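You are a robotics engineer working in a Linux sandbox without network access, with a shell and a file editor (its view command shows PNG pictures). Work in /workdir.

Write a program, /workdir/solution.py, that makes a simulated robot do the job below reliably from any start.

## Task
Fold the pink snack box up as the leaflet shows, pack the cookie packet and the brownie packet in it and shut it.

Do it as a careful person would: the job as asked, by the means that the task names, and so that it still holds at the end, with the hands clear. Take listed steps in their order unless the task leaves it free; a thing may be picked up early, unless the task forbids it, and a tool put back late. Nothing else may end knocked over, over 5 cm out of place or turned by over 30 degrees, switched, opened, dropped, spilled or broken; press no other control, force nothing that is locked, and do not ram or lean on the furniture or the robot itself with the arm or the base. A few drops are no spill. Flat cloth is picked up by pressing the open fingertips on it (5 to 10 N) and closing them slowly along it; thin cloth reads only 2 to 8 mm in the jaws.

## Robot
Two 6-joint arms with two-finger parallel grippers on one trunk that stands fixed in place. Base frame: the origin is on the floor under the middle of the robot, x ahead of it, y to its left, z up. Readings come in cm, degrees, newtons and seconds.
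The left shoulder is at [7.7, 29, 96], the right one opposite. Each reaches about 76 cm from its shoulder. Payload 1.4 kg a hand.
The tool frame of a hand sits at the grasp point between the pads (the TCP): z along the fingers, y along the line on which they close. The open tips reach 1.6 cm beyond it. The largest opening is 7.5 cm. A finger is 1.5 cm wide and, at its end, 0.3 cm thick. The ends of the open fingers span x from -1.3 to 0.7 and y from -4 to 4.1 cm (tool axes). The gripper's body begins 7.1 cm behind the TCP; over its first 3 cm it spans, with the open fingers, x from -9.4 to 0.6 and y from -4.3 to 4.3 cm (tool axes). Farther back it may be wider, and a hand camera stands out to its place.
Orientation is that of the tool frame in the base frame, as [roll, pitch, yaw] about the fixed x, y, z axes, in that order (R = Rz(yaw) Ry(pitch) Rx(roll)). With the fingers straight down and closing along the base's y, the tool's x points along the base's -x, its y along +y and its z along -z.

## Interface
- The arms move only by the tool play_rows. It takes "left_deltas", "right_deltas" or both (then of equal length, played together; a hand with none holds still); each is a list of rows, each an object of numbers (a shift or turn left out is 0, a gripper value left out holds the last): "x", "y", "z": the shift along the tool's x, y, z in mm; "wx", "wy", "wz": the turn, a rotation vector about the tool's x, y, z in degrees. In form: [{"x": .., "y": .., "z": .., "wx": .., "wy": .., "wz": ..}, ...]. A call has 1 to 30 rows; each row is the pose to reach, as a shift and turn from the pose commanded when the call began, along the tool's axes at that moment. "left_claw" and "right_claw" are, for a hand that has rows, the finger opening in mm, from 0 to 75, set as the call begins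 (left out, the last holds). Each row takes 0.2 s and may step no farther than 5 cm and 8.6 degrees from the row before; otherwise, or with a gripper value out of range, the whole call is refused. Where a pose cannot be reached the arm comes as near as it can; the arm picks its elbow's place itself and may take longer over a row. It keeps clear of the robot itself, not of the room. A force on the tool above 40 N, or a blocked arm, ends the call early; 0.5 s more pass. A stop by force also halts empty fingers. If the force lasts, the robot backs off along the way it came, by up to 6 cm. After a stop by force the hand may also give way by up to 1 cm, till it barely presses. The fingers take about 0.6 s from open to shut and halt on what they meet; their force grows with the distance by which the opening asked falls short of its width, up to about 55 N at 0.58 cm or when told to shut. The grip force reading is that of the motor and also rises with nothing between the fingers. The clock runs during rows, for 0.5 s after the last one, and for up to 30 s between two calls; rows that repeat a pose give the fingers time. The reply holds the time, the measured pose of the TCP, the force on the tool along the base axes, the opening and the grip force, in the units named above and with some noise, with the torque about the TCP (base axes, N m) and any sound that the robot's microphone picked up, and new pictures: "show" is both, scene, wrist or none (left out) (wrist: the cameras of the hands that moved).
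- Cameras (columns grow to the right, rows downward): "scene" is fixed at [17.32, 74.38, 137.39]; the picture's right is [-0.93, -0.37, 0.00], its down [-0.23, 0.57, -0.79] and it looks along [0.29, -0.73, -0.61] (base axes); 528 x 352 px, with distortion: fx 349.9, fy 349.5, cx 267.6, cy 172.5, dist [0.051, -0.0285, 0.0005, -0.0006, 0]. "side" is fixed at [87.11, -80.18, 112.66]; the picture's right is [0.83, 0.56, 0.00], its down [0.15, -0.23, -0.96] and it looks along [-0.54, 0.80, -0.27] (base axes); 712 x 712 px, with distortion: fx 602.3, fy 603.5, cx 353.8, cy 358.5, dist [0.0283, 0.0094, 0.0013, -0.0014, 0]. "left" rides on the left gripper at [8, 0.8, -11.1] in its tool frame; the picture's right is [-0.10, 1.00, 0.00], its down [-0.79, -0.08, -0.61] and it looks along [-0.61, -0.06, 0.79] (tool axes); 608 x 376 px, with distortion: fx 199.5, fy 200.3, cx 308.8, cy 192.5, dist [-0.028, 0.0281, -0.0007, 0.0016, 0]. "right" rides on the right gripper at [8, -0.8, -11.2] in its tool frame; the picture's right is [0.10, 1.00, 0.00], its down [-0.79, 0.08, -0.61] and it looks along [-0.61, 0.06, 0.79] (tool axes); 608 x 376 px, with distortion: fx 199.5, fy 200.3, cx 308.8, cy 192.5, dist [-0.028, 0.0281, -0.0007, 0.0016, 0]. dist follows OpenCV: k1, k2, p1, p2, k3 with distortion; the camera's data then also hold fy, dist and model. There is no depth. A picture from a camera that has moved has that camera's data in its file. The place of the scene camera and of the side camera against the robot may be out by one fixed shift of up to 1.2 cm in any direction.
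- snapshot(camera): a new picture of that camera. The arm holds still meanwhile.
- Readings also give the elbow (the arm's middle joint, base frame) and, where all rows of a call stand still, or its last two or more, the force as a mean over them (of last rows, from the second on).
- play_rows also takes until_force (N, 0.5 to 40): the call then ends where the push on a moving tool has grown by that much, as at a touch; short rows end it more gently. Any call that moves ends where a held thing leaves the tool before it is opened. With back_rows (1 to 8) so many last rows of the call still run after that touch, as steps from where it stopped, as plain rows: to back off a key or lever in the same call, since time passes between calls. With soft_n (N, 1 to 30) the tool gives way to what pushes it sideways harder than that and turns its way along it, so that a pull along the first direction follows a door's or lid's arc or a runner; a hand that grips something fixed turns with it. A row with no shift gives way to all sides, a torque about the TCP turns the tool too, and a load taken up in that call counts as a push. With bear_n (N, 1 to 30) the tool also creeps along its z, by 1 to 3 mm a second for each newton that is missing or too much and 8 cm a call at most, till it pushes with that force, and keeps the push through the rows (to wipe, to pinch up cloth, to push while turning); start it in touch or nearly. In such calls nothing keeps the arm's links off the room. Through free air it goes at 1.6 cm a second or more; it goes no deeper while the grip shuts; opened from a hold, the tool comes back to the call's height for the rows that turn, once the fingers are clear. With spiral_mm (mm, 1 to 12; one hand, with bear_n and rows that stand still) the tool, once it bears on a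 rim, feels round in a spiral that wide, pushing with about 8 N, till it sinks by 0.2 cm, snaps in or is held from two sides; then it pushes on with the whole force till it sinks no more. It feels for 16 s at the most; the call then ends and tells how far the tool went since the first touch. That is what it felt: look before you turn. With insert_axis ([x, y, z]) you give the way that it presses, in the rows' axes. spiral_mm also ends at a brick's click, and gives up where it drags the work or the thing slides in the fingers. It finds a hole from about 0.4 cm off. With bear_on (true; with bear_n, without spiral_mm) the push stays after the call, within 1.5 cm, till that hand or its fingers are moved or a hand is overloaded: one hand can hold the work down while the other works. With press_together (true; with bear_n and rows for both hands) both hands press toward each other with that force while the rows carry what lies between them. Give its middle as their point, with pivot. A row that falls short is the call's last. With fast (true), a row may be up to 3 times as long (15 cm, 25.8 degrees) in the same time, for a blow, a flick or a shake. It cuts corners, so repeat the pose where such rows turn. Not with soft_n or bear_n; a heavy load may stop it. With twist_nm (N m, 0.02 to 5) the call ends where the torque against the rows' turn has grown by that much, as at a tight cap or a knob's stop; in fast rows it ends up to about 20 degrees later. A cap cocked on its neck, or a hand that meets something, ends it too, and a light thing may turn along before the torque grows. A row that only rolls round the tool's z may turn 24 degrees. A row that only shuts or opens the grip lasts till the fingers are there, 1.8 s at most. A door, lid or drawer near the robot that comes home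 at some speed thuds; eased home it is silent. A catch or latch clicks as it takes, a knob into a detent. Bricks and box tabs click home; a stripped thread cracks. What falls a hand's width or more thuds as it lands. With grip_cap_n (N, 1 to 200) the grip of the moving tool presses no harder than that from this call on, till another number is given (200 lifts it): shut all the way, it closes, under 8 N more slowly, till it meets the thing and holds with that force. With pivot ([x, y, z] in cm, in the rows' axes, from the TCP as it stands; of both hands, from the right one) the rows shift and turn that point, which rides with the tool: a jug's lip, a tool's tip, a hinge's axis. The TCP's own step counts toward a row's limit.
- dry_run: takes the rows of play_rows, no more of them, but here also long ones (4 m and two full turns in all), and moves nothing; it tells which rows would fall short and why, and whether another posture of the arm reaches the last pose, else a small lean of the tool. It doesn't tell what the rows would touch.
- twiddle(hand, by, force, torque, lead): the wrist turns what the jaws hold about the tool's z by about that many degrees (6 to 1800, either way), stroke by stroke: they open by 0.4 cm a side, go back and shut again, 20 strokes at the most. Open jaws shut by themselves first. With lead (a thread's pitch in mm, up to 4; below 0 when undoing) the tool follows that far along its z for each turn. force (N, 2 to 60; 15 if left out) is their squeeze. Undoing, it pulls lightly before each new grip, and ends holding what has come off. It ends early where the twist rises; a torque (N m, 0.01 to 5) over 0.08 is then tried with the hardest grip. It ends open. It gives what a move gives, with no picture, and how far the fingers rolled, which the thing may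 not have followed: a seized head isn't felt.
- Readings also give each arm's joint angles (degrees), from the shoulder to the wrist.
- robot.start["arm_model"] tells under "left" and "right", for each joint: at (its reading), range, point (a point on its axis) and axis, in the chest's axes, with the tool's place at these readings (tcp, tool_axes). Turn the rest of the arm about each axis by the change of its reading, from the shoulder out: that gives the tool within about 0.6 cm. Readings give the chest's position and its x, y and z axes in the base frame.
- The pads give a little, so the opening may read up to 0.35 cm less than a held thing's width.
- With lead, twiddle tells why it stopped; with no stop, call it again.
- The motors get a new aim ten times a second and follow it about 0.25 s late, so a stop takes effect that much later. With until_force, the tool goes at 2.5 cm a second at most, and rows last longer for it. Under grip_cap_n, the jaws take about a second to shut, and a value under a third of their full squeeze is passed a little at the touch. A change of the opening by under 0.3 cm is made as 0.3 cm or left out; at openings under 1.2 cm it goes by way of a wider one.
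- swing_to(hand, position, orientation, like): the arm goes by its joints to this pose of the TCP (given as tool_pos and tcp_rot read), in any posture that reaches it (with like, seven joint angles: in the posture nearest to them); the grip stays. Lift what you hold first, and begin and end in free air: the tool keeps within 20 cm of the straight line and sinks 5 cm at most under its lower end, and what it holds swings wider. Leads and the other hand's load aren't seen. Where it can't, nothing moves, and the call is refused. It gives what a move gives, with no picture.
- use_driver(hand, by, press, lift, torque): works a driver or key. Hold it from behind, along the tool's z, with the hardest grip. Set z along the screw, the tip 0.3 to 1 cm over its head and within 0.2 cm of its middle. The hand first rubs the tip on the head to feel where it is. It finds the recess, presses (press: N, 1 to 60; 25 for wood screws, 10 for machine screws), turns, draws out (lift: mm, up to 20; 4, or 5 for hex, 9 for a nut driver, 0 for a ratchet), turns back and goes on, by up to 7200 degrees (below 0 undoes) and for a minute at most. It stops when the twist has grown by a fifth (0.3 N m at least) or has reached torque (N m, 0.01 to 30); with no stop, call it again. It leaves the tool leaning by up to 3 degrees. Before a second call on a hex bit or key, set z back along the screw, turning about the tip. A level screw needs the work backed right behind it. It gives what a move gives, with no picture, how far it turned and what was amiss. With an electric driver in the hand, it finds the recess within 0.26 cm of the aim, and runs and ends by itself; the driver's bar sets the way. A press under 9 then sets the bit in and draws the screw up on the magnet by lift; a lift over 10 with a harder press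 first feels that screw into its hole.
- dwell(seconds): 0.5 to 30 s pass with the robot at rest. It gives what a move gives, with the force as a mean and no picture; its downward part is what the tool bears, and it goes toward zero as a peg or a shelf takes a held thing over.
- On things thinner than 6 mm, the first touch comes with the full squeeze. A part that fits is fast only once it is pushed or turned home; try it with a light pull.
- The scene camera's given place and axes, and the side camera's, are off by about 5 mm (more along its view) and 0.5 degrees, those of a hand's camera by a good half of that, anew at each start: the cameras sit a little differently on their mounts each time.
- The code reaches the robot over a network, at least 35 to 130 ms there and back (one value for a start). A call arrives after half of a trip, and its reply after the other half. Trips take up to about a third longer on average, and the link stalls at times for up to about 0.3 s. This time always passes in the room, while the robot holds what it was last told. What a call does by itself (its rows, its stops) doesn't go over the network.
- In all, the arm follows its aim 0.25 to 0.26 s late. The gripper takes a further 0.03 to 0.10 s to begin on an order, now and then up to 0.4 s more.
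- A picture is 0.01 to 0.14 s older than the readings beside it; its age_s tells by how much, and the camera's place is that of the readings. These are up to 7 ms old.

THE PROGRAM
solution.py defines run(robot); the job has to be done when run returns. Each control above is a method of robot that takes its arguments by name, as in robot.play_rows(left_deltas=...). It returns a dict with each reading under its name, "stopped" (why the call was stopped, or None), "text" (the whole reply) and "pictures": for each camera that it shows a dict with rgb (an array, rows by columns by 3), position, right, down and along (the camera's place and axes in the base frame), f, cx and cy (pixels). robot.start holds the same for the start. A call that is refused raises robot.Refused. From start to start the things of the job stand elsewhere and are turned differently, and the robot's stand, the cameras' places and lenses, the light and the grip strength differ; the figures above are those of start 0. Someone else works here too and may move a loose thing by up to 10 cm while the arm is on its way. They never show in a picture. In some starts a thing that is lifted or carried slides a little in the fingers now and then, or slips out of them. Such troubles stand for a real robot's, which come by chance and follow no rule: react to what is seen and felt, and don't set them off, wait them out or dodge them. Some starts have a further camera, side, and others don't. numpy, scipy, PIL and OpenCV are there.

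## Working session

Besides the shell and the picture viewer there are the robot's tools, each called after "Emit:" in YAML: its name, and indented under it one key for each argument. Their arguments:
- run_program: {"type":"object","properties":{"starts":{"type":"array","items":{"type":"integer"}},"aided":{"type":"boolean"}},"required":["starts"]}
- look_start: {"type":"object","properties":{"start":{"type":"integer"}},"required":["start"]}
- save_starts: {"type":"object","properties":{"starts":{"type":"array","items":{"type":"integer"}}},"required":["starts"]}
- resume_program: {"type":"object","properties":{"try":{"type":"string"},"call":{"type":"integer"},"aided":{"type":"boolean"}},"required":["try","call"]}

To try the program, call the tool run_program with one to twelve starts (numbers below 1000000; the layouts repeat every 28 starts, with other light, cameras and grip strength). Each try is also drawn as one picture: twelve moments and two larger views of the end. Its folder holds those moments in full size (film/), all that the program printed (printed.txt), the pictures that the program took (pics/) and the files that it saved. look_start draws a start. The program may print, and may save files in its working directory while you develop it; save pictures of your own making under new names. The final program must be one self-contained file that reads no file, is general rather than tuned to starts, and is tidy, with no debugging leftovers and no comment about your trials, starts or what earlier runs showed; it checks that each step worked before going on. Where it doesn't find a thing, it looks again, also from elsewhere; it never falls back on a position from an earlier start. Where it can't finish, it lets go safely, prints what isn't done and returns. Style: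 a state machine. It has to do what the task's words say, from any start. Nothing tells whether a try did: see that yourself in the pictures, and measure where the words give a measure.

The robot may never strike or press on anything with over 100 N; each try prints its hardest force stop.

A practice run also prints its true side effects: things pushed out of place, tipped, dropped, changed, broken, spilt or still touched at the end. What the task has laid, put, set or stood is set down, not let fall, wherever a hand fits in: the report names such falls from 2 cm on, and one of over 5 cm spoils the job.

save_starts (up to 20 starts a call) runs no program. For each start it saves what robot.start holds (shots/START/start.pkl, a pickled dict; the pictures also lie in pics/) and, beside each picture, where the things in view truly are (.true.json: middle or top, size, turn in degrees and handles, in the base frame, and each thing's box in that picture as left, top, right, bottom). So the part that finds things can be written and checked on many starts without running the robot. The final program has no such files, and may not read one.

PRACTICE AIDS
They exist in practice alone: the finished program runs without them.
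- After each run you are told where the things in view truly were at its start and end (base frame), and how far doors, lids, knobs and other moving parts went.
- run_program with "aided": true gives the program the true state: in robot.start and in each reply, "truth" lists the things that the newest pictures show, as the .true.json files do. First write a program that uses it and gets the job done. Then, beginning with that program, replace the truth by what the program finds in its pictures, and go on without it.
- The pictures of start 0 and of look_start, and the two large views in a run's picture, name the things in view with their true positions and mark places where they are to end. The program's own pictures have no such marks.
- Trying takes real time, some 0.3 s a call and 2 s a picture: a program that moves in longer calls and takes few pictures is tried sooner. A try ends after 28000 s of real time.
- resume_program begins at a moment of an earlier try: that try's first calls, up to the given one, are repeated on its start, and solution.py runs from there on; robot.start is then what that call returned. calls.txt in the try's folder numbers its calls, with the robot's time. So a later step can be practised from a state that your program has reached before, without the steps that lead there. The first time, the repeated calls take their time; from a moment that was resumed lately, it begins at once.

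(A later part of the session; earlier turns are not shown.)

Emit:
run_program:
  starts: [196,197,198,199,200,201,202,203,204,205,206,207]
  aided: false

```text
start 196: the program ran to its end; ended at 1041 s after 394 calls; force stops 0; side effects: none; picture: runs/044_start196/film.png
truly, at the start (base frame, cm): pink snack box middle [38.4, 19.1, 76.1], turned -75.0 degrees; cookie packet middle [48.2, -19.8, 77.6], turned 12.0 degrees; pink snack box inside top [38.8, 19.2, 76.3], turned -75.0 degrees; brownie packet middle [56.8, -17.9, 77.6], turned 12.0 degrees; pink snack box left inner wall middle [33.8, 35.9, 76.1], turned to 0.0 degrees (shut 90.0, open 0.0); pink snack box left wall top middle [34.6, 33.1, 76.1], turned to 0.0 degrees (shut 90.0, open 0.0); pink snack box left front ear middle [27.1, 27.7, 76.1], turned to -0.0 degrees (shut 90.0, open 0.0); pink snack box left outer wall middle [35.4, 30.2, 76.1], turned to 0.0 degrees (shut 90.0, open 0.0); pink snack box left back ear middle [43.8, 32.2, 76.1], turned to 0.0 degrees (shut 90.0, open 0.0); pink snack box left lid wing middle [52.9, 33.1, 76.1], turned to 0.0 degrees (shut 90.0, open 0.0); pink snack box front wall middle [30.0, 16.8, 76.1], turned to 0.0 degrees (shut 90.0, open 0.0); snack board middle [52.5, -18.8, 76.3], turned 12.0 degrees; pink snack box back wall middle [46.9, 21.5, 76.1], turned to -0.0 degrees (shut 90.0, open 0.0)
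truly, at the end (base frame, cm): pink snack box middle [39.8, 3.6, 76.1], turned -83.0 degrees; cookie packet middle [40.5, 0.1, 77.3], turned -76.0 degrees; pink snack box inside top [40.2, 3.7, 76.3], turned -83.0 degrees; brownie packet middle [40.0, 6.6, 77.3], turned -76.0 degrees; pink snack box right wall top middle [40.9, -4.8, 81.5], turned to 84.4 degrees (shut 90.0, open 0.0); pink snack box right front ear middle [37.5, -5.3, 78.7], turned to 89.5 degrees (shut 90.0, open 0.0); pink snack box right outer wall middle [41.0, -5.2, 78.8], turned to 89.5 degrees (shut 90.0, open 0.0); pink snack box right inner wall middle [40.9, -4.5, 78.9], turned to 94.8 degrees (shut 90.0, open 0.0); pink snack box right lid wing middle [40.8, -3.7, 79.3], turned to 99.3 degrees (shut 90.0, open 0.0); snack board middle [52.5, -18.8, 76.3], turned 12.0 degrees; pink snack box right back ear middle [44.3, -4.4, 78.6], turned to 89.5 degrees (shut 90.0, open 0.0); pink snack box front wall middle [33.7, 2.8, 78.8], turned to 89.7 degrees (shut 90.0, open 0.0); pink snack box left wall top middle [38.8, 12.1, 81.5], turned to 84.2 degrees (shut 90.0, open 0.0); pink snack box tuck flap middle [34.0, 2.9, 78.7], turned to 88.0 degrees (shut 90.0, open 0.0); pink snack box lid middle [39.9, 3.6, 81.2], turned to 91.5 degrees (shut 90.0, open 0.0); pink snack box left outer wall middle [38.7, 12.4, 78.8], turned to 89.5 degrees (shut 90.0, open 0.0)
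truly, parts that move: pink snack box left inner wall turns from 90 (shut) to 0 (open) degrees: 0 at the start, 0 to 108.2 on the way, 95 at the end; pink snack box left wall top turns from 90 (shut) to 0 (open) degrees: 0 at the start, -0.7 to 98.3 on the way, 84.2 at the end; pink snack box left front ear turns from 90 (shut) to 0 (open) degrees: -0 at the start, -0 to 163.3 on the way, 89.6 at the end; pink snack box left outer wall turns from 90 (shut) to 0 (open) degrees: 0 at the start, -0.1 to 90.5 on the way, 89.5 at the end; pink snack box left back ear turns from 90 (shut) to 0 (open) degrees: 0 at the start, -46.6 to 155.9 on the way, 89.5 at the end; pink snack box left lid wing turns from 90 (shut) to 0 (open) degrees: 0 at the start, -0.8 to 172 on the way, 103.3 at the end; pink snack box front wall turns from 90 (shut) to 0 (open) degrees: 0 at the start, -3.5 to 89.7 on the way, 89.7 at the end; pink snack box back wall turns from 90 (shut) to 0 (open) degrees: -0 at the start, -0.2 to 153.3 on the way, 90.7 at the end

start 197: the program ran to its end; ended at 1272 s after 441 calls; force stops 0; side effects: none; picture: runs/044_start197/film.png
truly, at the start (base frame, cm): pink snack box middle [52.3, 18.4, 76.1], turned 7.0 degrees; cookie packet middle [49.4, -10.4, 77.6], turned 112.0 degrees; pink snack box inside top [52.2, 18.8, 76.3], turned 7.0 degrees; brownie packet middle [46.2, -2.2, 77.6], turned 112.0 degrees; pink snack box left inner wall middle [35.0, 16.3, 76.1], turned to 0.0 degrees (shut 90.0, open 0.0); pink snack box left wall top middle [37.9, 16.7, 76.1], turned to 0.0 degrees (shut 90.0, open 0.0); pink snack box left outer wall middle [40.9, 17.0, 76.1], turned to 0.0 degrees (shut 90.0, open 0.0); pink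 snack box left back ear middle [40.1, 25.7, 76.1], turned to 0.0 degrees (shut 90.0, open 0.0); pink snack box left front ear middle [42.2, 8.4, 76.1], turned to -0.0 degrees (shut 90.0, open 0.0); pink snack box left lid wing middle [40.6, 34.7, 76.1], turned to 0.0 degrees (shut 90.0, open 0.0); pink snack box back wall middle [51.2, 27.2, 76.1], turned to -0.0 degrees (shut 90.0, open 0.0); pink snack box front wall middle [53.4, 9.7, 76.1], turned to 0.0 degrees (shut 90.0, open 0.0); pink snack box lid middle [50.2, 35.7, 76.1], turned to 0.0 degrees (shut 90.0, open 0.0); pink snack box tuck flap middle [49.2, 43.9, 76.1], turned to -0.0 degrees (shut 90.0, open 0.0); snack board middle [47.8, -6.3, 76.3], turned 112.0 degrees; pink snack box right back ear middle [62.3, 28.4, 76.1], turned to 0.0 degrees (shut 90.0, open 0.0)
truly, at the end (base frame, cm): pink snack box middle [39.9, 13.9, 76.1], turned -59.0 degrees; cookie packet middle [41.9, 11.0, 77.3], turned 124.0 degrees; pink snack box inside top [40.2, 14.1, 76.3], turned -59.0 degrees; brownie packet middle [38.6, 16.7, 77.3], turned 124.0 degrees; pink snack box left wall top middle [35.5, 21.2, 81.5], turned to 84.1 degrees (shut 90.0, open 0.0); pink snack box left back ear middle [38.4, 23.0, 78.6], turned to 89.5 degrees (shut 90.0, open 0.0); pink snack box left outer wall middle [35.3, 21.5, 78.8], turned to 89.5 degrees (shut 90.0, open 0.0); pink snack box left inner wall middle [35.7, 20.9, 78.9], turned to 95.1 degrees (shut 90.0, open 0.0); pink snack box left lid wing middle [36.1, 20.1, 79.3], turned to 103.1 degrees (shut 90.0, open 0.0); pink snack box left front ear middle [32.5, 19.4, 78.7], turned to 89.5 degrees (shut 90.0, open 0.0); snack board middle [47.8, -6.3, 76.3], turned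 112.0 degrees; pink snack box lid middle [40.0, 14.0, 81.2], turned to 91.5 degrees (shut 90.0, open 0.0); pink snack box back wall middle [45.1, 17.1, 78.8], turned to 90.7 degrees (shut 90.0, open 0.0); pink snack box right front ear middle [41.4, 4.9, 78.7], turned to 89.5 degrees (shut 90.0, open 0.0); pink snack box tuck flap middle [34.9, 10.9, 78.7], turned to 88.0 degrees (shut 90.0, open 0.0); pink snack box front wall middle [34.6, 10.7, 78.8], turned to 89.7 degrees (shut 90.0, open 0.0)
truly, parts that move: pink snack box left inner wall turns from 90 (shut) to 0 (open) degrees: 0 at the start, 0 to 109.2 on the way, 95.1 at the end; pink snack box left wall top turns from 90 (shut) to 0 (open) degrees: 0 at the start, -0.7 to 98.5 on the way, 84.1 at the end; pink snack box left outer wall turns from 90 (shut) to 0 (open) degrees: 0 at the start, -0.1 to 90.5 on the way, 89.5 at the end; pink snack box left back ear turns from 90 (shut) to 0 (open) degrees: 0 at the start, -45.7 to 160.1 on the way, 89.5 at the end; pink snack box left front ear turns from 90 (shut) to 0 (open) degrees: -0 at the start, -0 to 153.7 on the way, 89.5 at the end; pink snack box left lid wing turns from 90 (shut) to 0 (open) degrees: 0 at the start, -3.7 to 172 on the way, 103.1 at the end; pink snack box back wall turns from 90 (shut) to 0 (open) degrees: -0 at the start, -0.2 to 153.1 on the way, 90.7 at the end; pink snack box front wall turns from 90 (shut) to 0 (open) degrees: 0 at the start, -3.4 to 91.5 on the way, 89.7 at the end

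start 198: the program ran to its end; ended at 1059 s after 387 calls; force stops 0; side effects: none; picture: runs/044_start198/film.png
truly, at the start (base frame, cm): pink snack box middle [44.7, 10.7, 76.1], turned -98.0 degrees; cookie packet middle [51.8, -16.6, 77.6], turned -33.0 degrees; pink snack box inside top [45.1, 10.7, 76.3], turned -98.0 degrees; brownie packet middle [59.1, -21.4, 77.6], turned -33.0 degrees; pink snack box front wall middle [36.0, 12.0, 76.1], turned to 0.0 degrees (shut 90.0, open 0.0); pink snack box left front ear middle [37.7, 23.0, 76.1], turned to -0.0 degrees (shut 90.0, open 0.0); pink snack box right front ear middle [34.6, 0.9, 76.1], turned to -0.0 degrees (shut 90.0, open 0.0); pink snack box left outer wall middle [46.3, 22.1, 76.1], turned to 0.0 degrees (shut 90.0, open 0.0); pink snack box right outer wall middle [43.1, -0.7, 76.1], turned to 0.0 degrees (shut 90.0, open 0.0); pink snack box left wall top middle [46.8, 25.1, 76.1], turned to 0.0 degrees (shut 90.0, open 0.0); pink snack box right wall top middle [42.7, -3.6, 76.1], turned to 0.0 degrees (shut 90.0, open 0.0); pink snack box left inner wall middle [47.2, 28.0, 76.1], turned to 0.0 degrees (shut 90.0, open 0.0); pink snack box back wall middle [53.5, 9.5, 76.1], turned to -0.0 degrees (shut 90.0, open 0.0); pink snack box right inner wall middle [42.3, -6.5, 76.1], turned to 0.0 degrees (shut 90.0, open 0.0); pink snack box left back ear middle [54.9, 20.6, 76.1], turned to 0.0 degrees (shut 90.0, open 0.0); pink snack box right back ear middle [51.7, -1.6, 76.1], turned to 0.0 degrees (shut 90.0, open 0.0)
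truly, at the end (base frame, cm): pink snack box middle [43.8, 5.2, 76.1], turned -85.0 degrees; cookie packet middle [44.5, 2.2, 77.3], turned -84.0 degrees; pink snack box inside top [44.2, 5.3, 76.3], turned -85.0 degrees; brownie packet middle [44.1, 8.7, 77.3], turned -84.0 degrees; pink snack box right wall top middle [44.5, -3.2, 81.5], turned to 84.6 degrees (shut 90.0, open 0.0); pink snack box right front ear middle [41.1, -3.6, 78.7], turned to 89.5 degrees (shut 90.0, open 0.0); pink snack box right outer wall middle [44.6, -3.6, 78.8], turned to 89.5 degrees (shut 90.0, open 0.0); pink snack box right inner wall middle [44.5, -2.9, 78.9], turned to 94.6 degrees (shut 90.0, open 0.0); snack board middle [55.5, -19.0, 76.3], turned -33.0 degrees; pink snack box right lid wing middle [44.4, -2.2, 79.3], turned to 97.4 degrees (shut 90.0, open 0.0); pink snack box right back ear middle [47.9, -2.9, 78.6], turned to 89.5 degrees (shut 90.0, open 0.0); pink snack box left wall top middle [43.0, 13.7, 81.5], turned to 81.4 degrees (shut 90.0, open 0.0); pink snack box front wall middle [37.6, 4.7, 78.8], turned to 89.8 degrees (shut 90.0, open 0.0); pink snack box tuck flap middle [37.9, 4.7, 78.7], turned to 88.0 degrees (shut 90.0, open 0.0); pink snack box left front ear middle [39.5, 13.4, 78.7], turned to 89.5 degrees (shut 90.0, open 0.0); pink snack box left outer wall middle [42.9, 14.1, 78.8], turned to 89.5 degrees (shut 90.0, open 0.0)
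truly, parts that move: pink snack box front wall turns from 90 (shut) to 0 (open) degrees: 0 at the start, -3.3 to 89.8 on the way, 89.8 at the end; pink snack box left front ear turns from 90 (shut) to 0 (open) degrees: -0 at the start, -0 to 159.3 on the way, 89.5 at the end; pink snack box right front ear turns from 90 (shut) to 0 (open) degrees: -0 at the start, -0 to 153.9 on the way, 89.5 at the end; pink snack box left outer wall turns from 90 (shut) to 0 (open) degrees: 0 at the start, -2.1 to 90.6 on the way, 89.5 at the end; pink snack box right outer wall turns from 90 (shut) to 0 (open) degrees: 0 at the start, 0 to 90.6 on the way, 89.5 at the end; pink snack box left wall top turns from 90 (shut) to 0 (open) degrees: 0 at the start, -0.6 to 98.2 on the way, 81.4 at the end; pink snack box right wall top turns from 90 (shut) to 0 (open) degrees: 0 at the start, 0 to 99.4 on the way, 84.6 at the end; pink snack box left inner wall turns from 90 (shut) to 0 (open) degrees: 0 at the start, 0 to 111 on the way, 97.8 at the end

start 199: the program ran to its end; ended at 42 s after 61 calls; force stops 0; side effects: none; picture: runs/044_start199/film.png
truly, at the start (base frame, cm): pink snack box middle [39.9, 12.2, 76.1], turned -77.0 degrees; cookie packet middle [43.6, -22.0, 77.6], turned 174.0 degrees; pink snack box inside top [40.3, 12.3, 76.3], turned -77.0 degrees; brownie packet middle [34.8, -21.1, 77.6], turned 174.0 degrees; pink snack box left inner wall middle [36.0, 29.1, 76.1], turned to 0.0 degrees (shut 90.0, open 0.0); pink snack box left wall top middle [36.6, 26.3, 76.1], turned to 0.0 degrees (shut 90.0, open 0.0); pink snack box left front ear middle [28.9, 21.2, 76.1], turned to -0.0 degrees (shut 90.0, open 0.0); pink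 snack box left outer wall middle [37.3, 23.4, 76.1], turned to 0.0 degrees (shut 90.0, open 0.0); pink snack box left back ear middle [45.8, 25.0, 76.1], turned to 0.0 degrees (shut 90.0, open 0.0); snack board middle [39.2, -21.5, 76.3], turned 174.0 degrees; pink snack box left lid wing middle [54.9, 25.5, 76.1], turned to 0.0 degrees (shut 90.0, open 0.0); pink snack box front wall middle [31.3, 10.2, 76.1], turned to 0.0 degrees (shut 90.0, open 0.0); pink snack box back wall middle [48.5, 14.1, 76.1], turned to -0.0 degrees (shut 90.0, open 0.0)
truly, at the end (base frame, cm): pink snack box middle [39.9, 12.2, 76.1], turned -77.0 degrees; cookie packet middle [43.6, -22.0, 77.6], turned 174.0 degrees; pink snack box inside top [40.3, 12.3, 76.3], turned -77.0 degrees; brownie packet middle [34.8, -21.1, 77.6], turned 174.0 degrees; snack board middle [39.2, -21.5, 76.3], turned 174.0 degrees; pink snack box left inner wall middle [36.0, 29.1, 76.1], turned to 0.0 degrees (shut 90.0, open 0.0); pink snack box left wall top middle [36.6, 26.3, 76.1], turned to 0.0 degrees (shut 90.0, open 0.0); pink snack box left outer wall middle [37.3, 23.4, 76.1], turned to 0.0 degrees (shut 90.0, open 0.0); pink snack box left front ear middle [28.9, 21.2, 76.1], turned to -0.0 degrees (shut 90.0, open 0.0); pink snack box left back ear middle [45.8, 25.0, 76.1], turned to 0.0 degrees (shut 90.0, open 0.0); pink snack box right inner wall middle [43.7, -4.8, 76.1], turned to 0.0 degrees (shut 90.0, open 0.0); pink snack box right front ear middle [33.9, -0.7, 76.1], turned to -0.0 degrees (shut 90.0, open 0.0); pink snack box right wall top middle [43.1, -2.0, 76.1], turned to 0.0 degrees (shut 90.0, open 0.0); pink snack box left lid wing middle [54.9, 25.5, 76.1], turned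 to 0.0 degrees (shut 90.0, open 0.0); pink snack box right outer wall middle [42.4, 1.0, 76.1], turned to 0.0 degrees (shut 90.0, open 0.0); pink snack box front wall middle [31.3, 10.2, 76.1], turned to 0.0 degrees (shut 90.0, open 0.0)
truly, parts that move: pink snack box left inner wall turns from 90 (shut) to 0 (open) degrees: 0 at the start, 0 to 0 on the way, 0 at the end; pink snack box left wall top turns from 90 (shut) to 0 (open) degrees: 0 at the start, 0 to 0 on the way, 0 at the end; pink snack box left front ear turns from 90 (shut) to 0 (open) degrees: -0 at the start, -0 to -0 on the way, -0 at the end; pink snack box left outer wall turns from 90 (shut) to 0 (open) degrees: 0 at the start, 0 to 0 on the way, 0 at the end; pink snack box left back ear turns from 90 (shut) to 0 (open) degrees: 0 at the start, 0 to 0 on the way, 0 at the end; pink snack box left lid wing turns from 90 (shut) to 0 (open) degrees: 0 at the start, 0 to 0 on the way, 0 at the end; pink snack box front wall turns from 90 (shut) to 0 (open) degrees: 0 at the start, 0 to 0 on the way, 0 at the end; pink snack box back wall turns from 90 (shut) to 0 (open) degrees: -0 at the start, -0 to -0 on the way, -0 at the end

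start 200: the program ran to its end; ended at 970 s after 370 calls; force stops 0; side effects: none; picture: runs/044_start200/film.png
truly, at the start (base frame, cm): pink snack box middle [45.9, 23.7, 76.1], turned -92.0 degrees; cookie packet middle [59.7, -16.3, 77.6], turned 149.0 degrees; pink snack box inside top [46.3, 23.7, 76.3], turned -92.0 degrees; brownie packet middle [52.1, -11.8, 77.6], turned 149.0 degrees; pink snack box left front ear middle [37.6, 35.1, 76.1], turned to -0.0 degrees (shut 90.0, open 0.0); pink snack box left inner wall middle [46.4, 41.1, 76.1], turned to 0.0 degrees (shut 90.0, open 0.0); pink snack box left wall top middle [46.3, 38.1, 76.1], turned to 0.0 degrees (shut 90.0, open 0.0); pink snack box left outer wall middle [46.2, 35.2, 76.1], turned to 0.0 degrees (shut 90.0, open 0.0); pink snack box front wall middle [37.2, 23.9, 76.1], turned to 0.0 degrees (shut 90.0, open 0.0); pink snack box left back ear middle [54.9, 34.6, 76.1], turned to 0.0 degrees (shut 90.0, open 0.0); snack board middle [55.9, -14.0, 76.3], turned 149.0 degrees
truly, at the end (base frame, cm): pink snack box middle [40.5, 4.4, 76.1], turned -84.0 degrees; cookie packet middle [41.0, 1.0, 77.3], turned 98.0 degrees; brownie packet middle [40.2, 7.3, 77.3], turned 98.0 degrees; pink snack box right wall top middle [41.4, -4.1, 81.5], turned to 84.7 degrees (shut 90.0, open 0.0); pink snack box right front ear middle [37.9, -4.4, 78.7], turned to 89.5 degrees (shut 90.0, open 0.0); pink snack box right outer wall middle [41.4, -4.4, 78.8], turned to 89.5 degrees (shut 90.0, open 0.0); pink snack box right inner wall middle [41.3, -3.7, 78.9], turned to 94.5 degrees (shut 90.0, open 0.0); pink snack box right lid wing middle [41.2, -2.9, 79.3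], turned to 98.7 degrees (shut 90.0, open 0.0); pink snack box right back ear middle [44.7, -3.7, 78.6], turned to 89.5 degrees (shut 90.0, open 0.0); pink snack box left wall top middle [39.5, 12.9, 81.5], turned to 84.2 degrees (shut 90.0, open 0.0); pink snack box front wall middle [34.3, 3.8, 78.8], turned to 89.7 degrees (shut 90.0, open 0.0); pink snack box tuck flap middle [34.6, 3.8, 78.7], turned to 88.0 degrees (shut 90.0, open 0.0); pink snack box left front ear middle [36.1, 12.5, 78.7], turned to 89.6 degrees (shut 90.0, open 0.0); pink snack box left outer wall middle [39.5, 13.2, 78.8], turned to 89.5 degrees (shut 90.0, open 0.0); snack board middle [55.9, -14.0, 76.3], turned 149.0 degrees; pink snack box lid middle [40.5, 4.4, 81.2], turned to 91.5 degrees (shut 90.0, open 0.0)
truly, parts that move: pink snack box left front ear turns from 90 (shut) to 0 (open) degrees: -0 at the start, -0 to 163 on the way, 89.6 at the end; pink snack box left inner wall turns from 90 (shut) to 0 (open) degrees: 0 at the start, 0 to 111 on the way, 95 at the end; pink snack box left wall top turns from 90 (shut) to 0 (open) degrees: 0 at the start, -0.7 to 98.6 on the way, 84.2 at the end; pink snack box left outer wall turns from 90 (shut) to 0 (open) degrees: 0 at the start, -0.1 to 90.6 on the way, 89.5 at the end; pink snack box front wall turns from 90 (shut) to 0 (open) degrees: 0 at the start, -3.6 to 89.7 on the way, 89.7 at the end; pink snack box left back ear turns from 90 (shut) to 0 (open) degrees: 0 at the start, -48.6 to 161.7 on the way, 89.5 at the end; pink snack box right front ear turns from 90 (shut) to 0 (open) degrees: -0 at the start, -0 to 162.4 on the way, 89.5 at the end; pink snack box back wall turns from 90 (shut) to 0 (open) degrees: -0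 at the start, -0.3 to 153.3 on the way, 90.7 at the end

start 201: the program ran to its end; ended at 1309 s after 496 calls; force stops 0; side effects: none; picture: runs/044_start201/film.png
truly, at the start (base frame, cm): pink snack box middle [54.2, 29.5, 76.1], turned 158.0 degrees; cookie packet middle [50.5, -5.0, 77.6], turned -96.0 degrees; pink snack box inside top [54.1, 29.1, 76.3], turned 158.0 degrees; brownie packet middle [49.5, -13.7, 77.6], turned -96.0 degrees; pink snack box right back ear middle [40.6, 25.6, 76.1], turned to 0.0 degrees (shut 90.0, open 0.0); pink snack box right inner wall middle [38.1, 36.0, 76.1], turned to 0.0 degrees (shut 90.0, open 0.0); pink snack box right wall top middle [40.8, 34.9, 76.1], turned to 0.0 degrees (shut 90.0, open 0.0); pink snack box right lid wing middle [38.7, 16.7, 76.1], turned to 0.0 degrees (shut 90.0, open 0.0); pink snack box right outer wall middle [43.6, 33.8, 76.1], turned to 0.0 degrees (shut 90.0, open 0.0); pink snack box back wall middle [50.9, 21.3, 76.1], turned to -0.0 degrees (shut 90.0, open 0.0); pink snack box right front ear middle [47.1, 41.7, 76.1], turned to -0.0 degrees (shut 90.0, open 0.0); pink snack box lid middle [47.7, 13.3, 76.1], turned to 0.0 degrees (shut 90.0, open 0.0); pink snack box tuck flap middle [44.5, 5.6, 76.1], turned to -0.0 degrees (shut 90.0, open 0.0); pink snack box front wall middle [57.5, 37.6, 76.1], turned to 0.0 degrees (shut 90.0, open 0.0); pink snack box left lid wing middle [56.5, 9.5, 76.1], turned to 0.0 degrees (shut 90.0, open 0.0); pink snack box left back ear middle [61.3, 17.2, 76.1], turned to 0.0 degrees (shut 90.0, open 0.0)
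truly, at the end (base frame, cm): pink snack box middle [41.3, 13.8, 76.1], turned -83.0 degrees; cookie packet middle [41.4, 17.0, 77.3], turned -79.0 degrees; pink snack box inside top [41.7, 13.8, 76.3], turned -83.0 degrees; brownie packet middle [42.3, 10.8, 77.3], turned -82.0 degrees; pink snack box left wall top middle [40.2, 22.2, 81.5], turned to 85.2 degrees (shut 90.0, open 0.0); pink snack box left front ear middle [36.8, 21.8, 78.7], turned to 89.5 degrees (shut 90.0, open 0.0); pink snack box left outer wall middle [40.2, 22.6, 78.8], turned to 89.5 degrees (shut 90.0, open 0.0); pink snack box left inner wall middle [40.3, 21.9, 78.9], turned to 94.0 degrees (shut 90.0, open 0.0); pink snack box left lid wing middle [40.3, 21.0, 79.3], turned to 103.1 degrees (shut 90.0, open 0.0); pink snack box left back ear middle [43.6, 22.7, 78.6], turned to 89.5 degrees (shut 90.0, open 0.0); pink snack box lid middle [41.4, 13.8, 81.2], turned to 91.2 degrees (shut 90.0, open 0.0); pink snack box front wall middle [35.2, 13.0, 78.8], turned to 89.4 degrees (shut 90.0, open 0.0); pink snack box tuck flap middle [35.5, 13.0, 78.7], turned to 88.3 degrees (shut 90.0, open 0.0); snack board middle [50.0, -9.5, 76.3], turned -96.0 degrees; pink snack box back wall middle [47.3, 14.6, 78.8], turned to 91.0 degrees (shut 90.0, open 0.0); pink snack box right front ear middle [38.9, 4.9, 78.7], turned to 89.5 degrees (shut 90.0, open 0.0)
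truly, parts that move: pink snack box right back ear turns from 90 (shut) to 0 (open) degrees: 0 at the start, -52.8 to 158 on the way, 89.5 at the end; pink snack box right inner wall turns from 90 (shut) to 0 (open) degrees: 0 at the start, 0 to 110.9 on the way, 95.2 at the end; pink snack box right wall top turns from 90 (shut) to 0 (open) degrees: 0 at the start, -0.1 to 98.5 on the way, 84 at the end; pink snack box right lid wing turns from 90 (shut) to 0 (open) degrees: 0 at the start, 0 to 172 on the way, 97.4 at the end; pink snack box right outer wall turns from 90 (shut) to 0 (open) degrees: 0 at the start, -0.9 to 90.6 on the way, 89.5 at the end; pink snack box back wall turns from 90 (shut) to 0 (open) degrees: -0 at the start, -0.3 to 155.2 on the way, 91 at the end; pink snack box right front ear turns from 90 (shut) to 0 (open) degrees: -0 at the start, -0 to 164.2 on the way, 89.5 at the end; pink snack box lid turns from 90 (shut) to 0 (open) degrees: 0 at the start, -6.9 to 91.5 on the way, 91.2 at the end

start 202: the program ran to its end; ended at 1116 s after 381 calls; force stops 0; side effects: none; picture: runs/044_start202/film.png
truly, at the start (base frame, cm): pink snack box middle [39.7, 29.4, 76.1], turned -90.0 degrees; cookie packet middle [41.9, -5.6, 77.6], turned -39.0 degrees; pink snack box inside top [40.1, 29.4, 76.3], turned -90.0 degrees; brownie packet middle [48.7, -11.2, 77.6], turned -39.0 degrees; pink snack box right front ear middle [31.0, 18.2, 76.1], turned to -0.0 degrees (shut 90.0, open 0.0); pink snack box front wall middle [30.9, 29.4, 76.1], turned to 0.0 degrees (shut 90.0, open 0.0); pink snack box right outer wall middle [39.7, 17.9, 76.1], turned to 0.0 degrees (shut 90.0, open 0.0); pink snack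 box right wall top middle [39.7, 14.9, 76.1], turned to 0.0 degrees (shut 90.0, open 0.0); pink snack box right inner wall middle [39.7, 12.0, 76.1], turned to 0.0 degrees (shut 90.0, open 0.0); pink snack box left front ear middle [31.0, 40.6, 76.1], turned to -0.0 degrees (shut 90.0, open 0.0); pink snack box right back ear middle [48.3, 18.2, 76.1], turned to 0.0 degrees (shut 90.0, open 0.0); pink snack box back wall middle [48.5, 29.4, 76.1], turned to -0.0 degrees (shut 90.0, open 0.0); pink snack box left outer wall middle [39.7, 40.9, 76.1], turned to 0.0 degrees (shut 90.0, open 0.0); pink snack box left wall top middle [39.7, 43.9, 76.1], turned to 0.0 degrees (shut 90.0, open 0.0); pink snack box left back ear middle [48.3, 40.6, 76.1], turned to 0.0 degrees (shut 90.0, open 0.0); pink snack box left inner wall middle [39.7, 46.8, 76.1], turned to 0.0 degrees (shut 90.0, open 0.0)
truly, at the end (base frame, cm): pink snack box middle [39.2, 14.0, 76.1], turned -83.0 degrees; cookie packet middle [40.4, 10.5, 77.3], turned -81.0 degrees; pink snack box inside top [39.6, 14.0, 76.3], turned -83.0 degrees; brownie packet middle [39.6, 17.0, 77.3], turned -81.0 degrees; pink snack box left wall top middle [38.1, 22.4, 81.5], turned to 84.8 degrees (shut 90.0, open 0.0); pink snack box left front ear middle [34.7, 22.0, 78.7], turned to 89.5 degrees (shut 90.0, open 0.0); pink snack box left outer wall middle [38.1, 22.8, 78.8], turned to 89.5 degrees (shut 90.0, open 0.0); pink snack box left inner wall middle [38.2, 22.1, 78.9], turned to 94.4 degrees (shut 90.0, open 0.0); pink snack box left lid wing middle [38.3, 21.2, 79.3], turned to 103.3 degrees (shut 90.0, open 0.0); pink snack box left back ear middle [41.5, 22.9, 78.6], turned to 89.5 degrees (shut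 90.0, open 0.0); snack board middle [45.3, -8.4, 76.3], turned -39.0 degrees; pink snack box lid middle [39.3, 14.0, 81.2], turned to 91.5 degrees (shut 90.0, open 0.0); pink snack box front wall middle [33.1, 13.2, 78.8], turned to 89.6 degrees (shut 90.0, open 0.0); pink snack box tuck flap middle [33.4, 13.2, 78.7], turned to 88.0 degrees (shut 90.0, open 0.0); pink snack box back wall middle [45.3, 14.8, 78.8], turned to 90.7 degrees (shut 90.0, open 0.0); pink snack box right wall top middle [40.3, 5.5, 81.5], turned to 84.5 degrees (shut 90.0, open 0.0)
truly, parts that move: pink snack box right front ear turns from 90 (shut) to 0 (open) degrees: -0 at the start, -0 to 167.2 on the way, 89.5 at the end; pink snack box front wall turns from 90 (shut) to 0 (open) degrees: 0 at the start, -3.3 to 91 on the way, 89.6 at the end; pink snack box right outer wall turns from 90 (shut) to 0 (open) degrees: 0 at the start, -1.2 to 90.5 on the way, 89.5 at the end; pink snack box right wall top turns from 90 (shut) to 0 (open) degrees: 0 at the start, -0.1 to 98.7 on the way, 84.5 at the end; pink snack box right inner wall turns from 90 (shut) to 0 (open) degrees: 0 at the start, 0 to 111 on the way, 94.7 at the end; pink snack box left front ear turns from 90 (shut) to 0 (open) degrees: -0 at the start, -0 to 162 on the way, 89.5 at the end; pink snack box right back ear turns from 90 (shut) to 0 (open) degrees: 0 at the start, -40 to 156.4 on the way, 89.5 at the end; pink snack box back wall turns from 90 (shut) to 0 (open) degrees: -0 at the start, -0.2 to 151.3 on the way, 90.7 at the end

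start 203: the program ran to its end; ended at 978 s after 378 calls; force stops 0; side effects: none; picture: runs/044_start203/film.png
truly, at the start (base frame, cm): pink snack box middle [40.5, 17.9, 76.1], turned -77.0 degrees; cookie packet middle [48.5, -18.0, 77.6], turned 72.0 degrees; pink snack box inside top [40.9, 18.0, 76.3], turned -77.0 degrees; brownie packet middle [51.2, -9.6, 77.6], turned 72.0 degrees; pink snack box front wall middle [31.9, 15.9, 76.1], turned to 0.0 degrees (shut 90.0, open 0.0); pink snack box right front ear middle [34.6, 5.0, 76.1], turned to -0.0 degrees (shut 90.0, open 0.0); pink snack box left front ear middle [29.5, 26.8, 76.1], turned to -0.0 degrees (shut 90.0, open 0.0); pink snack box right outer wall middle [43.1, 6.7, 76.1], turned to 0.0 degrees (shut 90.0, open 0.0); pink snack box left outer wall middle [37.9, 29.1, 76.1], turned to 0.0 degrees (shut 90.0, open 0.0); pink snack box right wall top middle [43.8, 3.8, 76.1], turned to 0.0 degrees (shut 90.0, open 0.0); pink snack box left wall top middle [37.2, 32.0, 76.1], turned to 0.0 degrees (shut 90.0, open 0.0); pink snack box right inner wall middle [44.4, 0.9, 76.1], turned to 0.0 degrees (shut 90.0, open 0.0); pink snack box back wall middle [49.1, 19.9, 76.1], turned to -0.0 degrees (shut 90.0, open 0.0); pink snack box left inner wall middle [36.5, 34.8, 76.1], turned to 0.0 degrees (shut 90.0, open 0.0); pink snack box right back ear middle [51.5, 8.9, 76.1], turned to 0.0 degrees (shut 90.0, open 0.0); pink snack box left back ear middle [46.4, 30.7, 76.1], turned to 0.0 degrees (shut 90.0, open 0.0)
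truly, at the end (base frame, cm): pink snack box middle [40.1, 10.0, 76.1], turned -79.0 degrees; cookie packet middle [41.2, 6.5, 77.3], turned 101.0 degrees; pink snack box inside top [40.5, 10.1, 76.3], turned -79.0 degrees; brownie packet middle [39.9, 12.7, 77.3], turned 100.0 degrees; pink snack box left wall top middle [38.5, 18.4, 81.5], turned to 84.0 degrees (shut 90.0, open 0.0); pink snack box left outer wall middle [38.4, 18.7, 78.8], turned to 89.5 degrees (shut 90.0, open 0.0); snack board middle [49.9, -13.8, 76.3], turned 72.0 degrees; pink snack box left front ear middle [35.1, 17.7, 78.7], turned to 89.5 degrees (shut 90.0, open 0.0); pink snack box left inner wall middle [38.5, 18.0, 78.9], turned to 95.2 degrees (shut 90.0, open 0.0); pink snack box left back ear middle [41.8, 19.0, 78.6], turned to 89.5 degrees (shut 90.0, open 0.0); pink snack box left lid wing middle [38.7, 17.1, 79.3], turned to 103.2 degrees (shut 90.0, open 0.0); pink snack box right front ear middle [38.3, 1.0, 78.7], turned to 89.5 degrees (shut 90.0, open 0.0); pink snack box right wall top middle [41.7, 1.6, 81.5], turned to 85.2 degrees (shut 90.0, open 0.0); pink snack box right outer wall middle [41.8, 1.3, 78.8], turned to 89.5 degrees (shut 90.0, open 0.0); pink snack box right inner wall middle [41.6, 2.0, 78.9], turned to 94.0 degrees (shut 90.0, open 0.0); pink snack box right lid wing middle [41.5, 2.7, 79.3], turned to 98.8 degrees (shut 90.0, open 0.0)
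truly, parts that move: pink snack box front wall turns from 90 (shut) to 0 (open) degrees: 0 at the start, -3.4 to 90.4 on the way, 89.7 at the end; pink snack box right front ear turns from 90 (shut) to 0 (open) degrees: -0 at the start, -0 to 167.2 on the way, 89.5 at the end; pink snack box left front ear turns from 90 (shut) to 0 (open) degrees: -0 at the start, -0 to 161.3 on the way, 89.5 at the end; pink snack box right outer wall turns from 90 (shut) to 0 (open) degrees: 0 at the start, 0 to 90.5 on the way, 89.5 at the end; pink snack box left outer wall turns from 90 (shut) to 0 (open) degrees: 0 at the start, -0.1 to 90.6 on the way, 89.5 at the end; pink snack box right wall top turns from 90 (shut) to 0 (open) degrees: 0 at the start, 0 to 98.4 on the way, 85.2 at the end; pink snack box left wall top turns from 90 (shut) to 0 (open) degrees: 0 at the start, -0.6 to 98.3 on the way, 84 at the end; pink snack box right inner wall turns from 90 (shut) to 0 (open) degrees: 0 at the start, 0 to 108.2 on the way, 94 at the end

start 204: the program ran to its end; ended at 1059 s after 397 calls; force stops 0; side effects: none; picture: runs/044_start204/film.png
truly, at the start (base frame, cm): pink snack box middle [48.5, 16.5, 76.1], turned -88.0 degrees; cookie packet middle [46.7, -12.0, 77.6], turned -6.0 degrees; pink snack box inside top [48.9, 16.6, 76.3], turned -88.0 degrees; brownie packet middle [55.5, -13.0, 77.6], turned -6.0 degrees; pink snack box left front ear middle [39.4, 27.4, 76.1], turned to -0.0 degrees (shut 90.0, open 0.0); pink snack box front wall middle [39.7, 16.2, 76.1], turned to 0.0 degrees (shut 90.0, open 0.0); pink snack box left outer wall middle [48.1, 28.0, 76.1], turned to 0.0 degrees (shut 90.0, open 0.0); pink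 snack box left wall top middle [47.9, 31.0, 76.1], turned to 0.0 degrees (shut 90.0, open 0.0); pink snack box right front ear middle [40.2, 5.0, 76.1], turned to -0.0 degrees (shut 90.0, open 0.0); pink snack box left inner wall middle [47.8, 34.0, 76.1], turned to 0.0 degrees (shut 90.0, open 0.0); pink snack box right outer wall middle [48.9, 5.1, 76.1], turned to 0.0 degrees (shut 90.0, open 0.0); pink snack box left back ear middle [56.7, 28.1, 76.1], turned to 0.0 degrees (shut 90.0, open 0.0); pink snack box back wall middle [57.3, 16.9, 76.1], turned to -0.0 degrees (shut 90.0, open 0.0); pink snack box right wall top middle [49.0, 2.1, 76.1], turned to 0.0 degrees (shut 90.0, open 0.0); pink snack box right inner wall middle [49.1, -0.9, 76.1], turned to 0.0 degrees (shut 90.0, open 0.0); pink snack box right back ear middle [57.6, 5.7, 76.1], turned to 0.0 degrees (shut 90.0, open 0.0)
truly, at the end (base frame, cm): pink snack box middle [43.0, 6.9, 76.1], turned -88.0 degrees; cookie packet middle [43.5, 3.4, 77.3], turned -92.0 degrees; pink snack box inside top [43.4, 6.9, 76.3], turned -88.0 degrees; brownie packet middle [43.6, 10.0, 77.3], turned -90.0 degrees; pink snack box right wall top middle [43.3, -1.6, 81.5], turned to 85.1 degrees (shut 90.0, open 0.0); pink snack box left wall top middle [42.7, 15.4, 81.5], turned to 80.9 degrees (shut 90.0, open 0.0); pink snack box right front ear middle [39.8, -1.7, 78.7], turned to 89.5 degrees (shut 90.0, open 0.0); snack board middle [51.1, -12.5, 76.3], turned -6.0 degrees; pink snack box left front ear middle [39.3, 15.3, 78.7], turned to 89.5 degrees (shut 90.0, open 0.0); pink snack box right outer wall middle [43.3, -2.0, 78.8], turned to 89.5 degrees (shut 90.0, open 0.0); pink snack box left outer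 wall middle [42.7, 15.7, 78.8], turned to 89.5 degrees (shut 90.0, open 0.0); pink snack box right inner wall middle [43.3, -1.3, 78.9], turned to 94.1 degrees (shut 90.0, open 0.0); pink snack box left inner wall middle [42.7, 15.0, 79.0], turned to 98.2 degrees (shut 90.0, open 0.0); pink snack box right lid wing middle [43.2, -0.5, 79.3], turned to 98.9 degrees (shut 90.0, open 0.0); pink snack box left lid wing middle [42.8, 14.1, 79.3], turned to 103.3 degrees (shut 90.0, open 0.0); pink snack box left back ear middle [46.1, 15.5, 78.6], turned to 89.5 degrees (shut 90.0, open 0.0)
truly, parts that move: pink snack box left front ear turns from 90 (shut) to 0 (open) degrees: -0 at the start, -0 to 158.5 on the way, 89.5 at the end; pink snack box front wall turns from 90 (shut) to 0 (open) degrees: 0 at the start, -3.4 to 89.7 on the way, 89.7 at the end; pink snack box left outer wall turns from 90 (shut) to 0 (open) degrees: 0 at the start, -0.2 to 90.6 on the way, 89.5 at the end; pink snack box left wall top turns from 90 (shut) to 0 (open) degrees: 0 at the start, -0.6 to 98.5 on the way, 80.9 at the end; pink snack box right front ear turns from 90 (shut) to 0 (open) degrees: -0 at the start, -0 to 162.8 on the way, 89.5 at the end; pink snack box left inner wall turns from 90 (shut) to 0 (open) degrees: 0 at the start, 0 to 111 on the way, 98.2 at the end; pink snack box right outer wall turns from 90 (shut) to 0 (open) degrees: 0 at the start, 0 to 90.6 on the way, 89.5 at the end; pink snack box left back ear turns from 90 (shut) to 0 (open) degrees: 0 at the start, -56.2 to 161.7 on the way, 89.5 at the end

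start 205: the program ran to its end; ended at 1085 s after 410 calls; force stops 0; side effects: none; picture: runs/044_start205/film.png
truly, at the start (base frame, cm): pink snack box middle [46.0, 13.7, 76.1], turned 51.0 degrees; cookie packet middle [55.0, -12.1, 77.6], turned 179.0 degrees; pink snack box inside top [45.7, 14.0, 76.3], turned 51.0 degrees; brownie packet middle [46.2, -11.9, 77.6], turned 179.0 degrees; pink snack box tuck flap middle [25.9, 29.8, 76.1], turned to 0.0 degrees (shut 90.0, open 0.0); pink snack box right lid wing middle [38.2, 32.3, 76.1], turned to 0.0 degrees (shut 90.0, open 0.0); pink snack box lid middle [32.3, 24.6, 76.1], turned to 0.0 degrees (shut 90.0, open 0.0); pink snack box right back ear middle [46.2, 27.9, 76.1], turned to 0.0 degrees (shut 90.0, open 0.0); pink snack box left lid wing middle [26.2, 17.2, 76.1], turned to 0.0 degrees (shut 90.0, open 0.0); pink snack box back wall middle [39.1, 19.2, 76.1], turned to -0.0 degrees (shut 90.0, open 0.0); pink snack box right wall top middle [55.0, 25.0, 76.1], turned to 0.0 degrees (shut 90.0, open 0.0); pink snack box right outer wall middle [53.2, 22.7, 76.1], turned to 0.0 degrees (shut 90.0, open 0.0); pink snack box right inner wall middle [56.9, 27.3, 76.1], turned to 0.0 degrees (shut 90.0, open 0.0); pink snack box left back ear middle [32.2, 10.4, 76.1], turned to 0.0 degrees (shut 90.0, open 0.0)
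truly, at the end (base frame, cm): pink snack box middle [40.0, 6.2, 76.1], turned -82.0 degrees; cookie packet middle [41.3, 2.7, 77.3], turned 97.0 degrees; pink snack box inside top [40.4, 6.3, 76.3], turned -82.0 degrees; brownie packet middle [40.2, 9.1, 77.3], turned 97.0 degrees; pink snack box right wall top middle [41.1, -2.2, 81.5], turned to 86.0 degrees (shut 90.0, open 0.0); pink snack box right front ear middle [37.7, -2.7, 78.7], turned to 89.5 degrees (shut 90.0, open 0.0); pink snack box right outer wall middle [41.2, -2.5, 78.8], turned to 89.5 degrees (shut 90.0, open 0.0); pink snack box right inner wall middle [41.1, -1.8, 78.9], turned to 93.2 degrees (shut 90.0, open 0.0); pink snack box right lid wing middle [41.0, -1.1, 79.3], turned to 98.8 degrees (shut 90.0, open 0.0); snack board middle [50.6, -12.0, 76.3], turned 179.0 degrees; pink snack box right back ear middle [44.5, -1.8, 78.6], turned to 89.5 degrees (shut 90.0, open 0.0); pink snack box left wall top middle [38.9, 14.7, 81.5], turned to 85.8 degrees (shut 90.0, open 0.0); pink snack box left front ear middle [35.5, 14.2, 78.7], turned to 89.9 degrees (shut 90.0, open 0.0); pink snack box left outer wall middle [38.8, 15.0, 78.8], turned to 89.5 degrees (shut 90.0, open 0.0); pink snack box left inner wall middle [38.9, 14.3, 78.9], turned to 93.4 degrees (shut 90.0, open 0.0); pink snack box left lid wing middle [39.0, 13.4, 79.3], turned to 103.1 degrees (shut 90.0, open 0.0)
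truly, parts that move: pink snack box tuck flap turns from 90 (shut) to 0 (open) degrees: 0 at the start, -0.8 to 116.9 on the way, 88 at the end; pink snack box right lid wing turns from 90 (shut) to 0 (open) degrees: 0 at the start, 0 to 172 on the way, 98.8 at the end; pink snack box lid turns from 90 (shut) to 0 (open) degrees: 0 at the start, -3.6 to 91.5 on the way, 91.5 at the end; pink snack box right back ear turns from 90 (shut) to 0 (open) degrees: 0 at the start, -72.3 to 158.4 on the way, 89.5 at the end; pink snack box left lid wing turns from 90 (shut) to 0 (open) degrees: 0 at the start, -1.3 to 172 on the way, 103.1 at the end; pink snack box back wall turns from 90 (shut) to 0 (open) degrees: -0 at the start, -1.2 to 160.7 on the way, 90.7 at the end; pink snack box right wall top turns from 90 (shut) to 0 (open) degrees: 0 at the start, 0 to 98.8 on the way, 86 at the end; pink snack box right outer wall turns from 90 (shut) to 0 (open) degrees: 0 at the start, 0 to 90.6 on the way, 89.5 at the end

start 206: the program ran to its end; ended at 1261 s after 354 calls; force stops 0; side effects: none; picture: runs/044_start206/film.png
truly, at the start (base frame, cm): pink snack box middle [42.9, 21.1, 76.1], turned -13.0 degrees; cookie packet middle [33.3, -7.1, 77.6], turned 27.0 degrees; pink snack box inside top [43.0, 21.5, 76.3], turned -13.0 degrees; brownie packet middle [41.2, -3.0, 77.6], turned 27.0 degrees; pink snack box left lid wing middle [37.5, 40.5, 76.1], turned to 0.0 degrees (shut 90.0, open 0.0); pink snack box left back ear middle [33.9, 32.1, 76.1], turned to 0.0 degrees (shut 90.0, open 0.0); pink snack box left inner wall middle [25.9, 25.0, 76.1], turned to 0.0 degrees (shut 90.0, open 0.0); pink snack box left wall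 top middle [28.8, 24.4, 76.1], turned to 0.0 degrees (shut 90.0, open 0.0); pink snack box tuck flap middle [48.7, 46.2, 76.1], turned to -0.0 degrees (shut 90.0, open 0.0); pink snack box lid middle [46.8, 38.1, 76.1], turned to 0.0 degrees (shut 90.0, open 0.0); pink snack box left outer wall middle [31.7, 23.7, 76.1], turned to 0.0 degrees (shut 90.0, open 0.0); pink snack box back wall middle [44.9, 29.7, 76.1], turned to -0.0 degrees (shut 90.0, open 0.0); snack board middle [37.3, -5.0, 76.3], turned 27.0 degrees; pink snack box left front ear middle [30.0, 15.2, 76.1], turned to -0.0 degrees (shut 90.0, open 0.0); pink snack box right lid wing middle [56.3, 36.1, 76.1], turned to 0.0 degrees (shut 90.0, open 0.0)
truly, at the end (base frame, cm): pink snack box middle [38.9, 13.2, 76.1], turned -88.0 degrees; cookie packet middle [33.2, -7.6, 77.6], turned 26.0 degrees; pink snack box inside top [39.3, 13.2, 76.3], turned -88.0 degrees; brownie packet middle [41.1, -3.7, 77.6], turned 26.0 degrees; pink snack box left inner wall middle [38.4, 27.4, 82.8], turned to 1.2 degrees (shut 90.0, open 0.0); pink snack box left wall top middle [38.4, 25.8, 80.4], turned to 8.4 degrees (shut 90.0, open 0.0); pink snack box left lid wing middle [43.3, 21.2, 87.7], turned to 86.3 degrees (shut 90.0, open 0.0); pink snack box left outer wall middle [38.5, 23.8, 78.1], turned to 47.7 degrees (shut 90.0, open 0.0); pink snack box left front ear middle [35.1, 21.4, 78.7], turned to 93.5 degrees (shut 90.0, open 0.0); pink snack box left back ear middle [42.1, 21.9, 78.8], turned to 88.6 degrees (shut 90.0, open 0.0); snack board middle [37.1, -5.8, 76.3], turned 26.0 degrees; pink snack box tuck flap middle [45.9, 13.5, 95.7], turned to -0.9 degrees (shut 90.0, open 0.0); pink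 snack box lid middle [45.5, 13.5, 87.4], turned to -1.0 degrees (shut 90.0, open 0.0); pink snack box front wall middle [32.7, 13.0, 78.8], turned to 89.4 degrees (shut 90.0, open 0.0); pink snack box right lid wing middle [45.8, 3.8, 87.6], turned to 1.0 degrees (shut 90.0, open 0.0); pink snack box back wall middle [45.1, 13.5, 78.8], turned to 88.4 degrees (shut 90.0, open 0.0)
truly, parts that move: pink snack box left lid wing turns from 90 (shut) to 0 (open) degrees: 0 at the start, -0.7 to 150.2 on the way, 86.3 at the end; pink snack box left back ear turns from 90 (shut) to 0 (open) degrees: 0 at the start, -51 to 153.3 on the way, 88.6 at the end; pink snack box left inner wall turns from 90 (shut) to 0 (open) degrees: 0 at the start, 0 to 11.4 on the way, 1.2 at the end; pink snack box left wall top turns from 90 (shut) to 0 (open) degrees: 0 at the start, -0.4 to 21.8 on the way, 8.4 at the end; pink snack box tuck flap turns from 90 (shut) to 0 (open) degrees: -0 at the start, -1.4 to -0 on the way, -0.9 at the end; pink snack box lid turns from 90 (shut) to 0 (open) degrees: 0 at the start, -1.1 to 10.2 on the way, -1 at the end; pink snack box left outer wall turns from 90 (shut) to 0 (open) degrees: 0 at the start, -0.1 to 90.7 on the way, 47.7 at the end; pink snack box back wall turns from 90 (shut) to 0 (open) degrees: -0 at the start, -0.3 to 154.6 on the way, 88.4 at the end

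start 207: the program ran to its end; ended at 1106 s after 390 calls; force stops 1, the hardest at 40 N; side effects: none; picture: runs/044_start207/film.png
truly, at the start (base frame, cm): pink snack box middle [35.8, 27.4, 76.1], turned -76.0 degrees; cookie packet middle [32.6, -7.6, 77.6], turned -19.0 degrees; pink snack box inside top [36.2, 27.5, 76.3], turned -76.0 degrees; brownie packet middle [40.9, -10.4, 77.6], turned -19.0 degrees; pink snack box front wall middle [27.3, 25.3, 76.1], turned to 0.0 degrees (shut 90.0, open 0.0); pink snack box right front ear middle [30.1, 14.4, 76.1], turned to -0.0 degrees (shut 90.0, open 0.0); pink snack box right outer wall middle [38.6, 16.2, 76.1], turned to 0.0 degrees (shut 90.0, open 0.0); pink snack box left front ear middle [24.7, 36.2, 76.1], turned to -0.0 degrees (shut 90.0, open 0.0); pink snack box left outer wall middle [33.0, 38.6, 76.1], turned to 0.0 degrees (shut 90.0, open 0.0); pink snack box back wall middle [44.4, 29.5, 76.1], turned to -0.0 degrees (shut 90.0, open 0.0); pink snack box right wall top middle [39.3, 13.3, 76.1], turned to 0.0 degrees (shut 90.0, open 0.0); pink snack box left wall top middle [32.3, 41.4, 76.1], turned to 0.0 degrees (shut 90.0, open 0.0); pink snack box right inner wall middle [40.0, 10.5, 76.1], turned to 0.0 degrees (shut 90.0, open 0.0); pink snack box right back ear middle [46.9, 18.6, 76.1], turned to 0.0 degrees (shut 90.0, open 0.0); pink snack box left back ear middle [41.5, 40.4, 76.1], turned to 0.0 degrees (shut 90.0, open 0.0); pink snack box left inner wall middle [31.6, 44.3, 76.1], turned to 0.0 degrees (shut 90.0, open 0.0)
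truly, at the end (base frame, cm): pink snack box middle [38.8, 10.7, 76.1], turned -81.0 degrees; cookie packet middle [39.9, 7.1, 77.3], turned -80.0 degrees; pink snack box inside top [39.2, 10.8, 76.3], turned -81.0 degrees; brownie packet middle [38.9, 13.5, 77.3], turned -83.0 degrees; snack board middle [36.6, -9.2, 76.3], turned -17.0 degrees; pink snack box left wall top middle [37.5, 19.1, 81.5], turned to 83.6 degrees (shut 90.0, open 0.0); pink snack box left outer wall middle [37.4, 19.5, 78.8], turned to 89.5 degrees (shut 90.0, open 0.0); pink snack box left front ear middle [34.1, 18.6, 78.7], turned to 89.5 degrees (shut 90.0, open 0.0); pink snack box left inner wall middle [37.6, 18.8, 78.9], turned to 95.6 degrees (shut 90.0, open 0.0); pink snack box left back ear middle [40.9, 19.7, 78.6], turned to 89.5 degrees (shut 90.0, open 0.0); pink snack box left lid wing middle [37.7, 17.9, 79.3], turned to 103.2 degrees (shut 90.0, open 0.0); pink snack box right wall top middle [40.2, 2.3, 81.5], turned to 84.4 degrees (shut 90.0, open 0.0); pink snack box right front ear middle [36.7, 1.8, 78.7], turned to 89.5 degrees (shut 90.0, open 0.0); pink snack box right outer wall middle [40.2, 2.0, 78.8], turned to 89.5 degrees (shut 90.0, open 0.0); pink snack box right inner wall middle [40.1, 2.7, 78.9], turned to 94.8 degrees (shut 90.0, open 0.0); pink snack box right lid wing middle [40.0, 3.3, 79.3], turned to 97.3 degrees (shut 90.0, open 0.0)
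truly, parts that move: pink snack box front wall turns from 90 (shut) to 0 (open) degrees: 0 at the start, -4.4 to 92.1 on the way, 89.6 at the end; pink snack box right front ear turns from 90 (shut) to 0 (open) degrees: -0 at the start, -0 to 171.9 on the way, 89.5 at the end; pink snack box right outer wall turns from 90 (shut) to 0 (open) degrees: 0 at the start, 0 to 90.8 on the way, 89.5 at the end; pink snack box left front ear turns from 90 (shut) to 0 (open) degrees: -0 at the start, -0 to 161.6 on the way, 89.5 at the end; pink snack box left outer wall turns from 90 (shut) to 0 (open) degrees: 0 at the start, -0.1 to 90.6 on the way, 89.5 at the end; pink snack box back wall turns from 90 (shut) to 0 (open) degrees: -0 at the start, -0.7 to 147.7 on the way, 90.8 at the end; pink snack box right wall top turns from 90 (shut) to 0 (open) degrees: 0 at the start, 0 to 97.4 on the way, 84.4 at the end; pink snack box left wall top turns from 90 (shut) to 0 (open) degrees: 0 at the start, -0.6 to 98.8 on the way, 83.6 at the end
```

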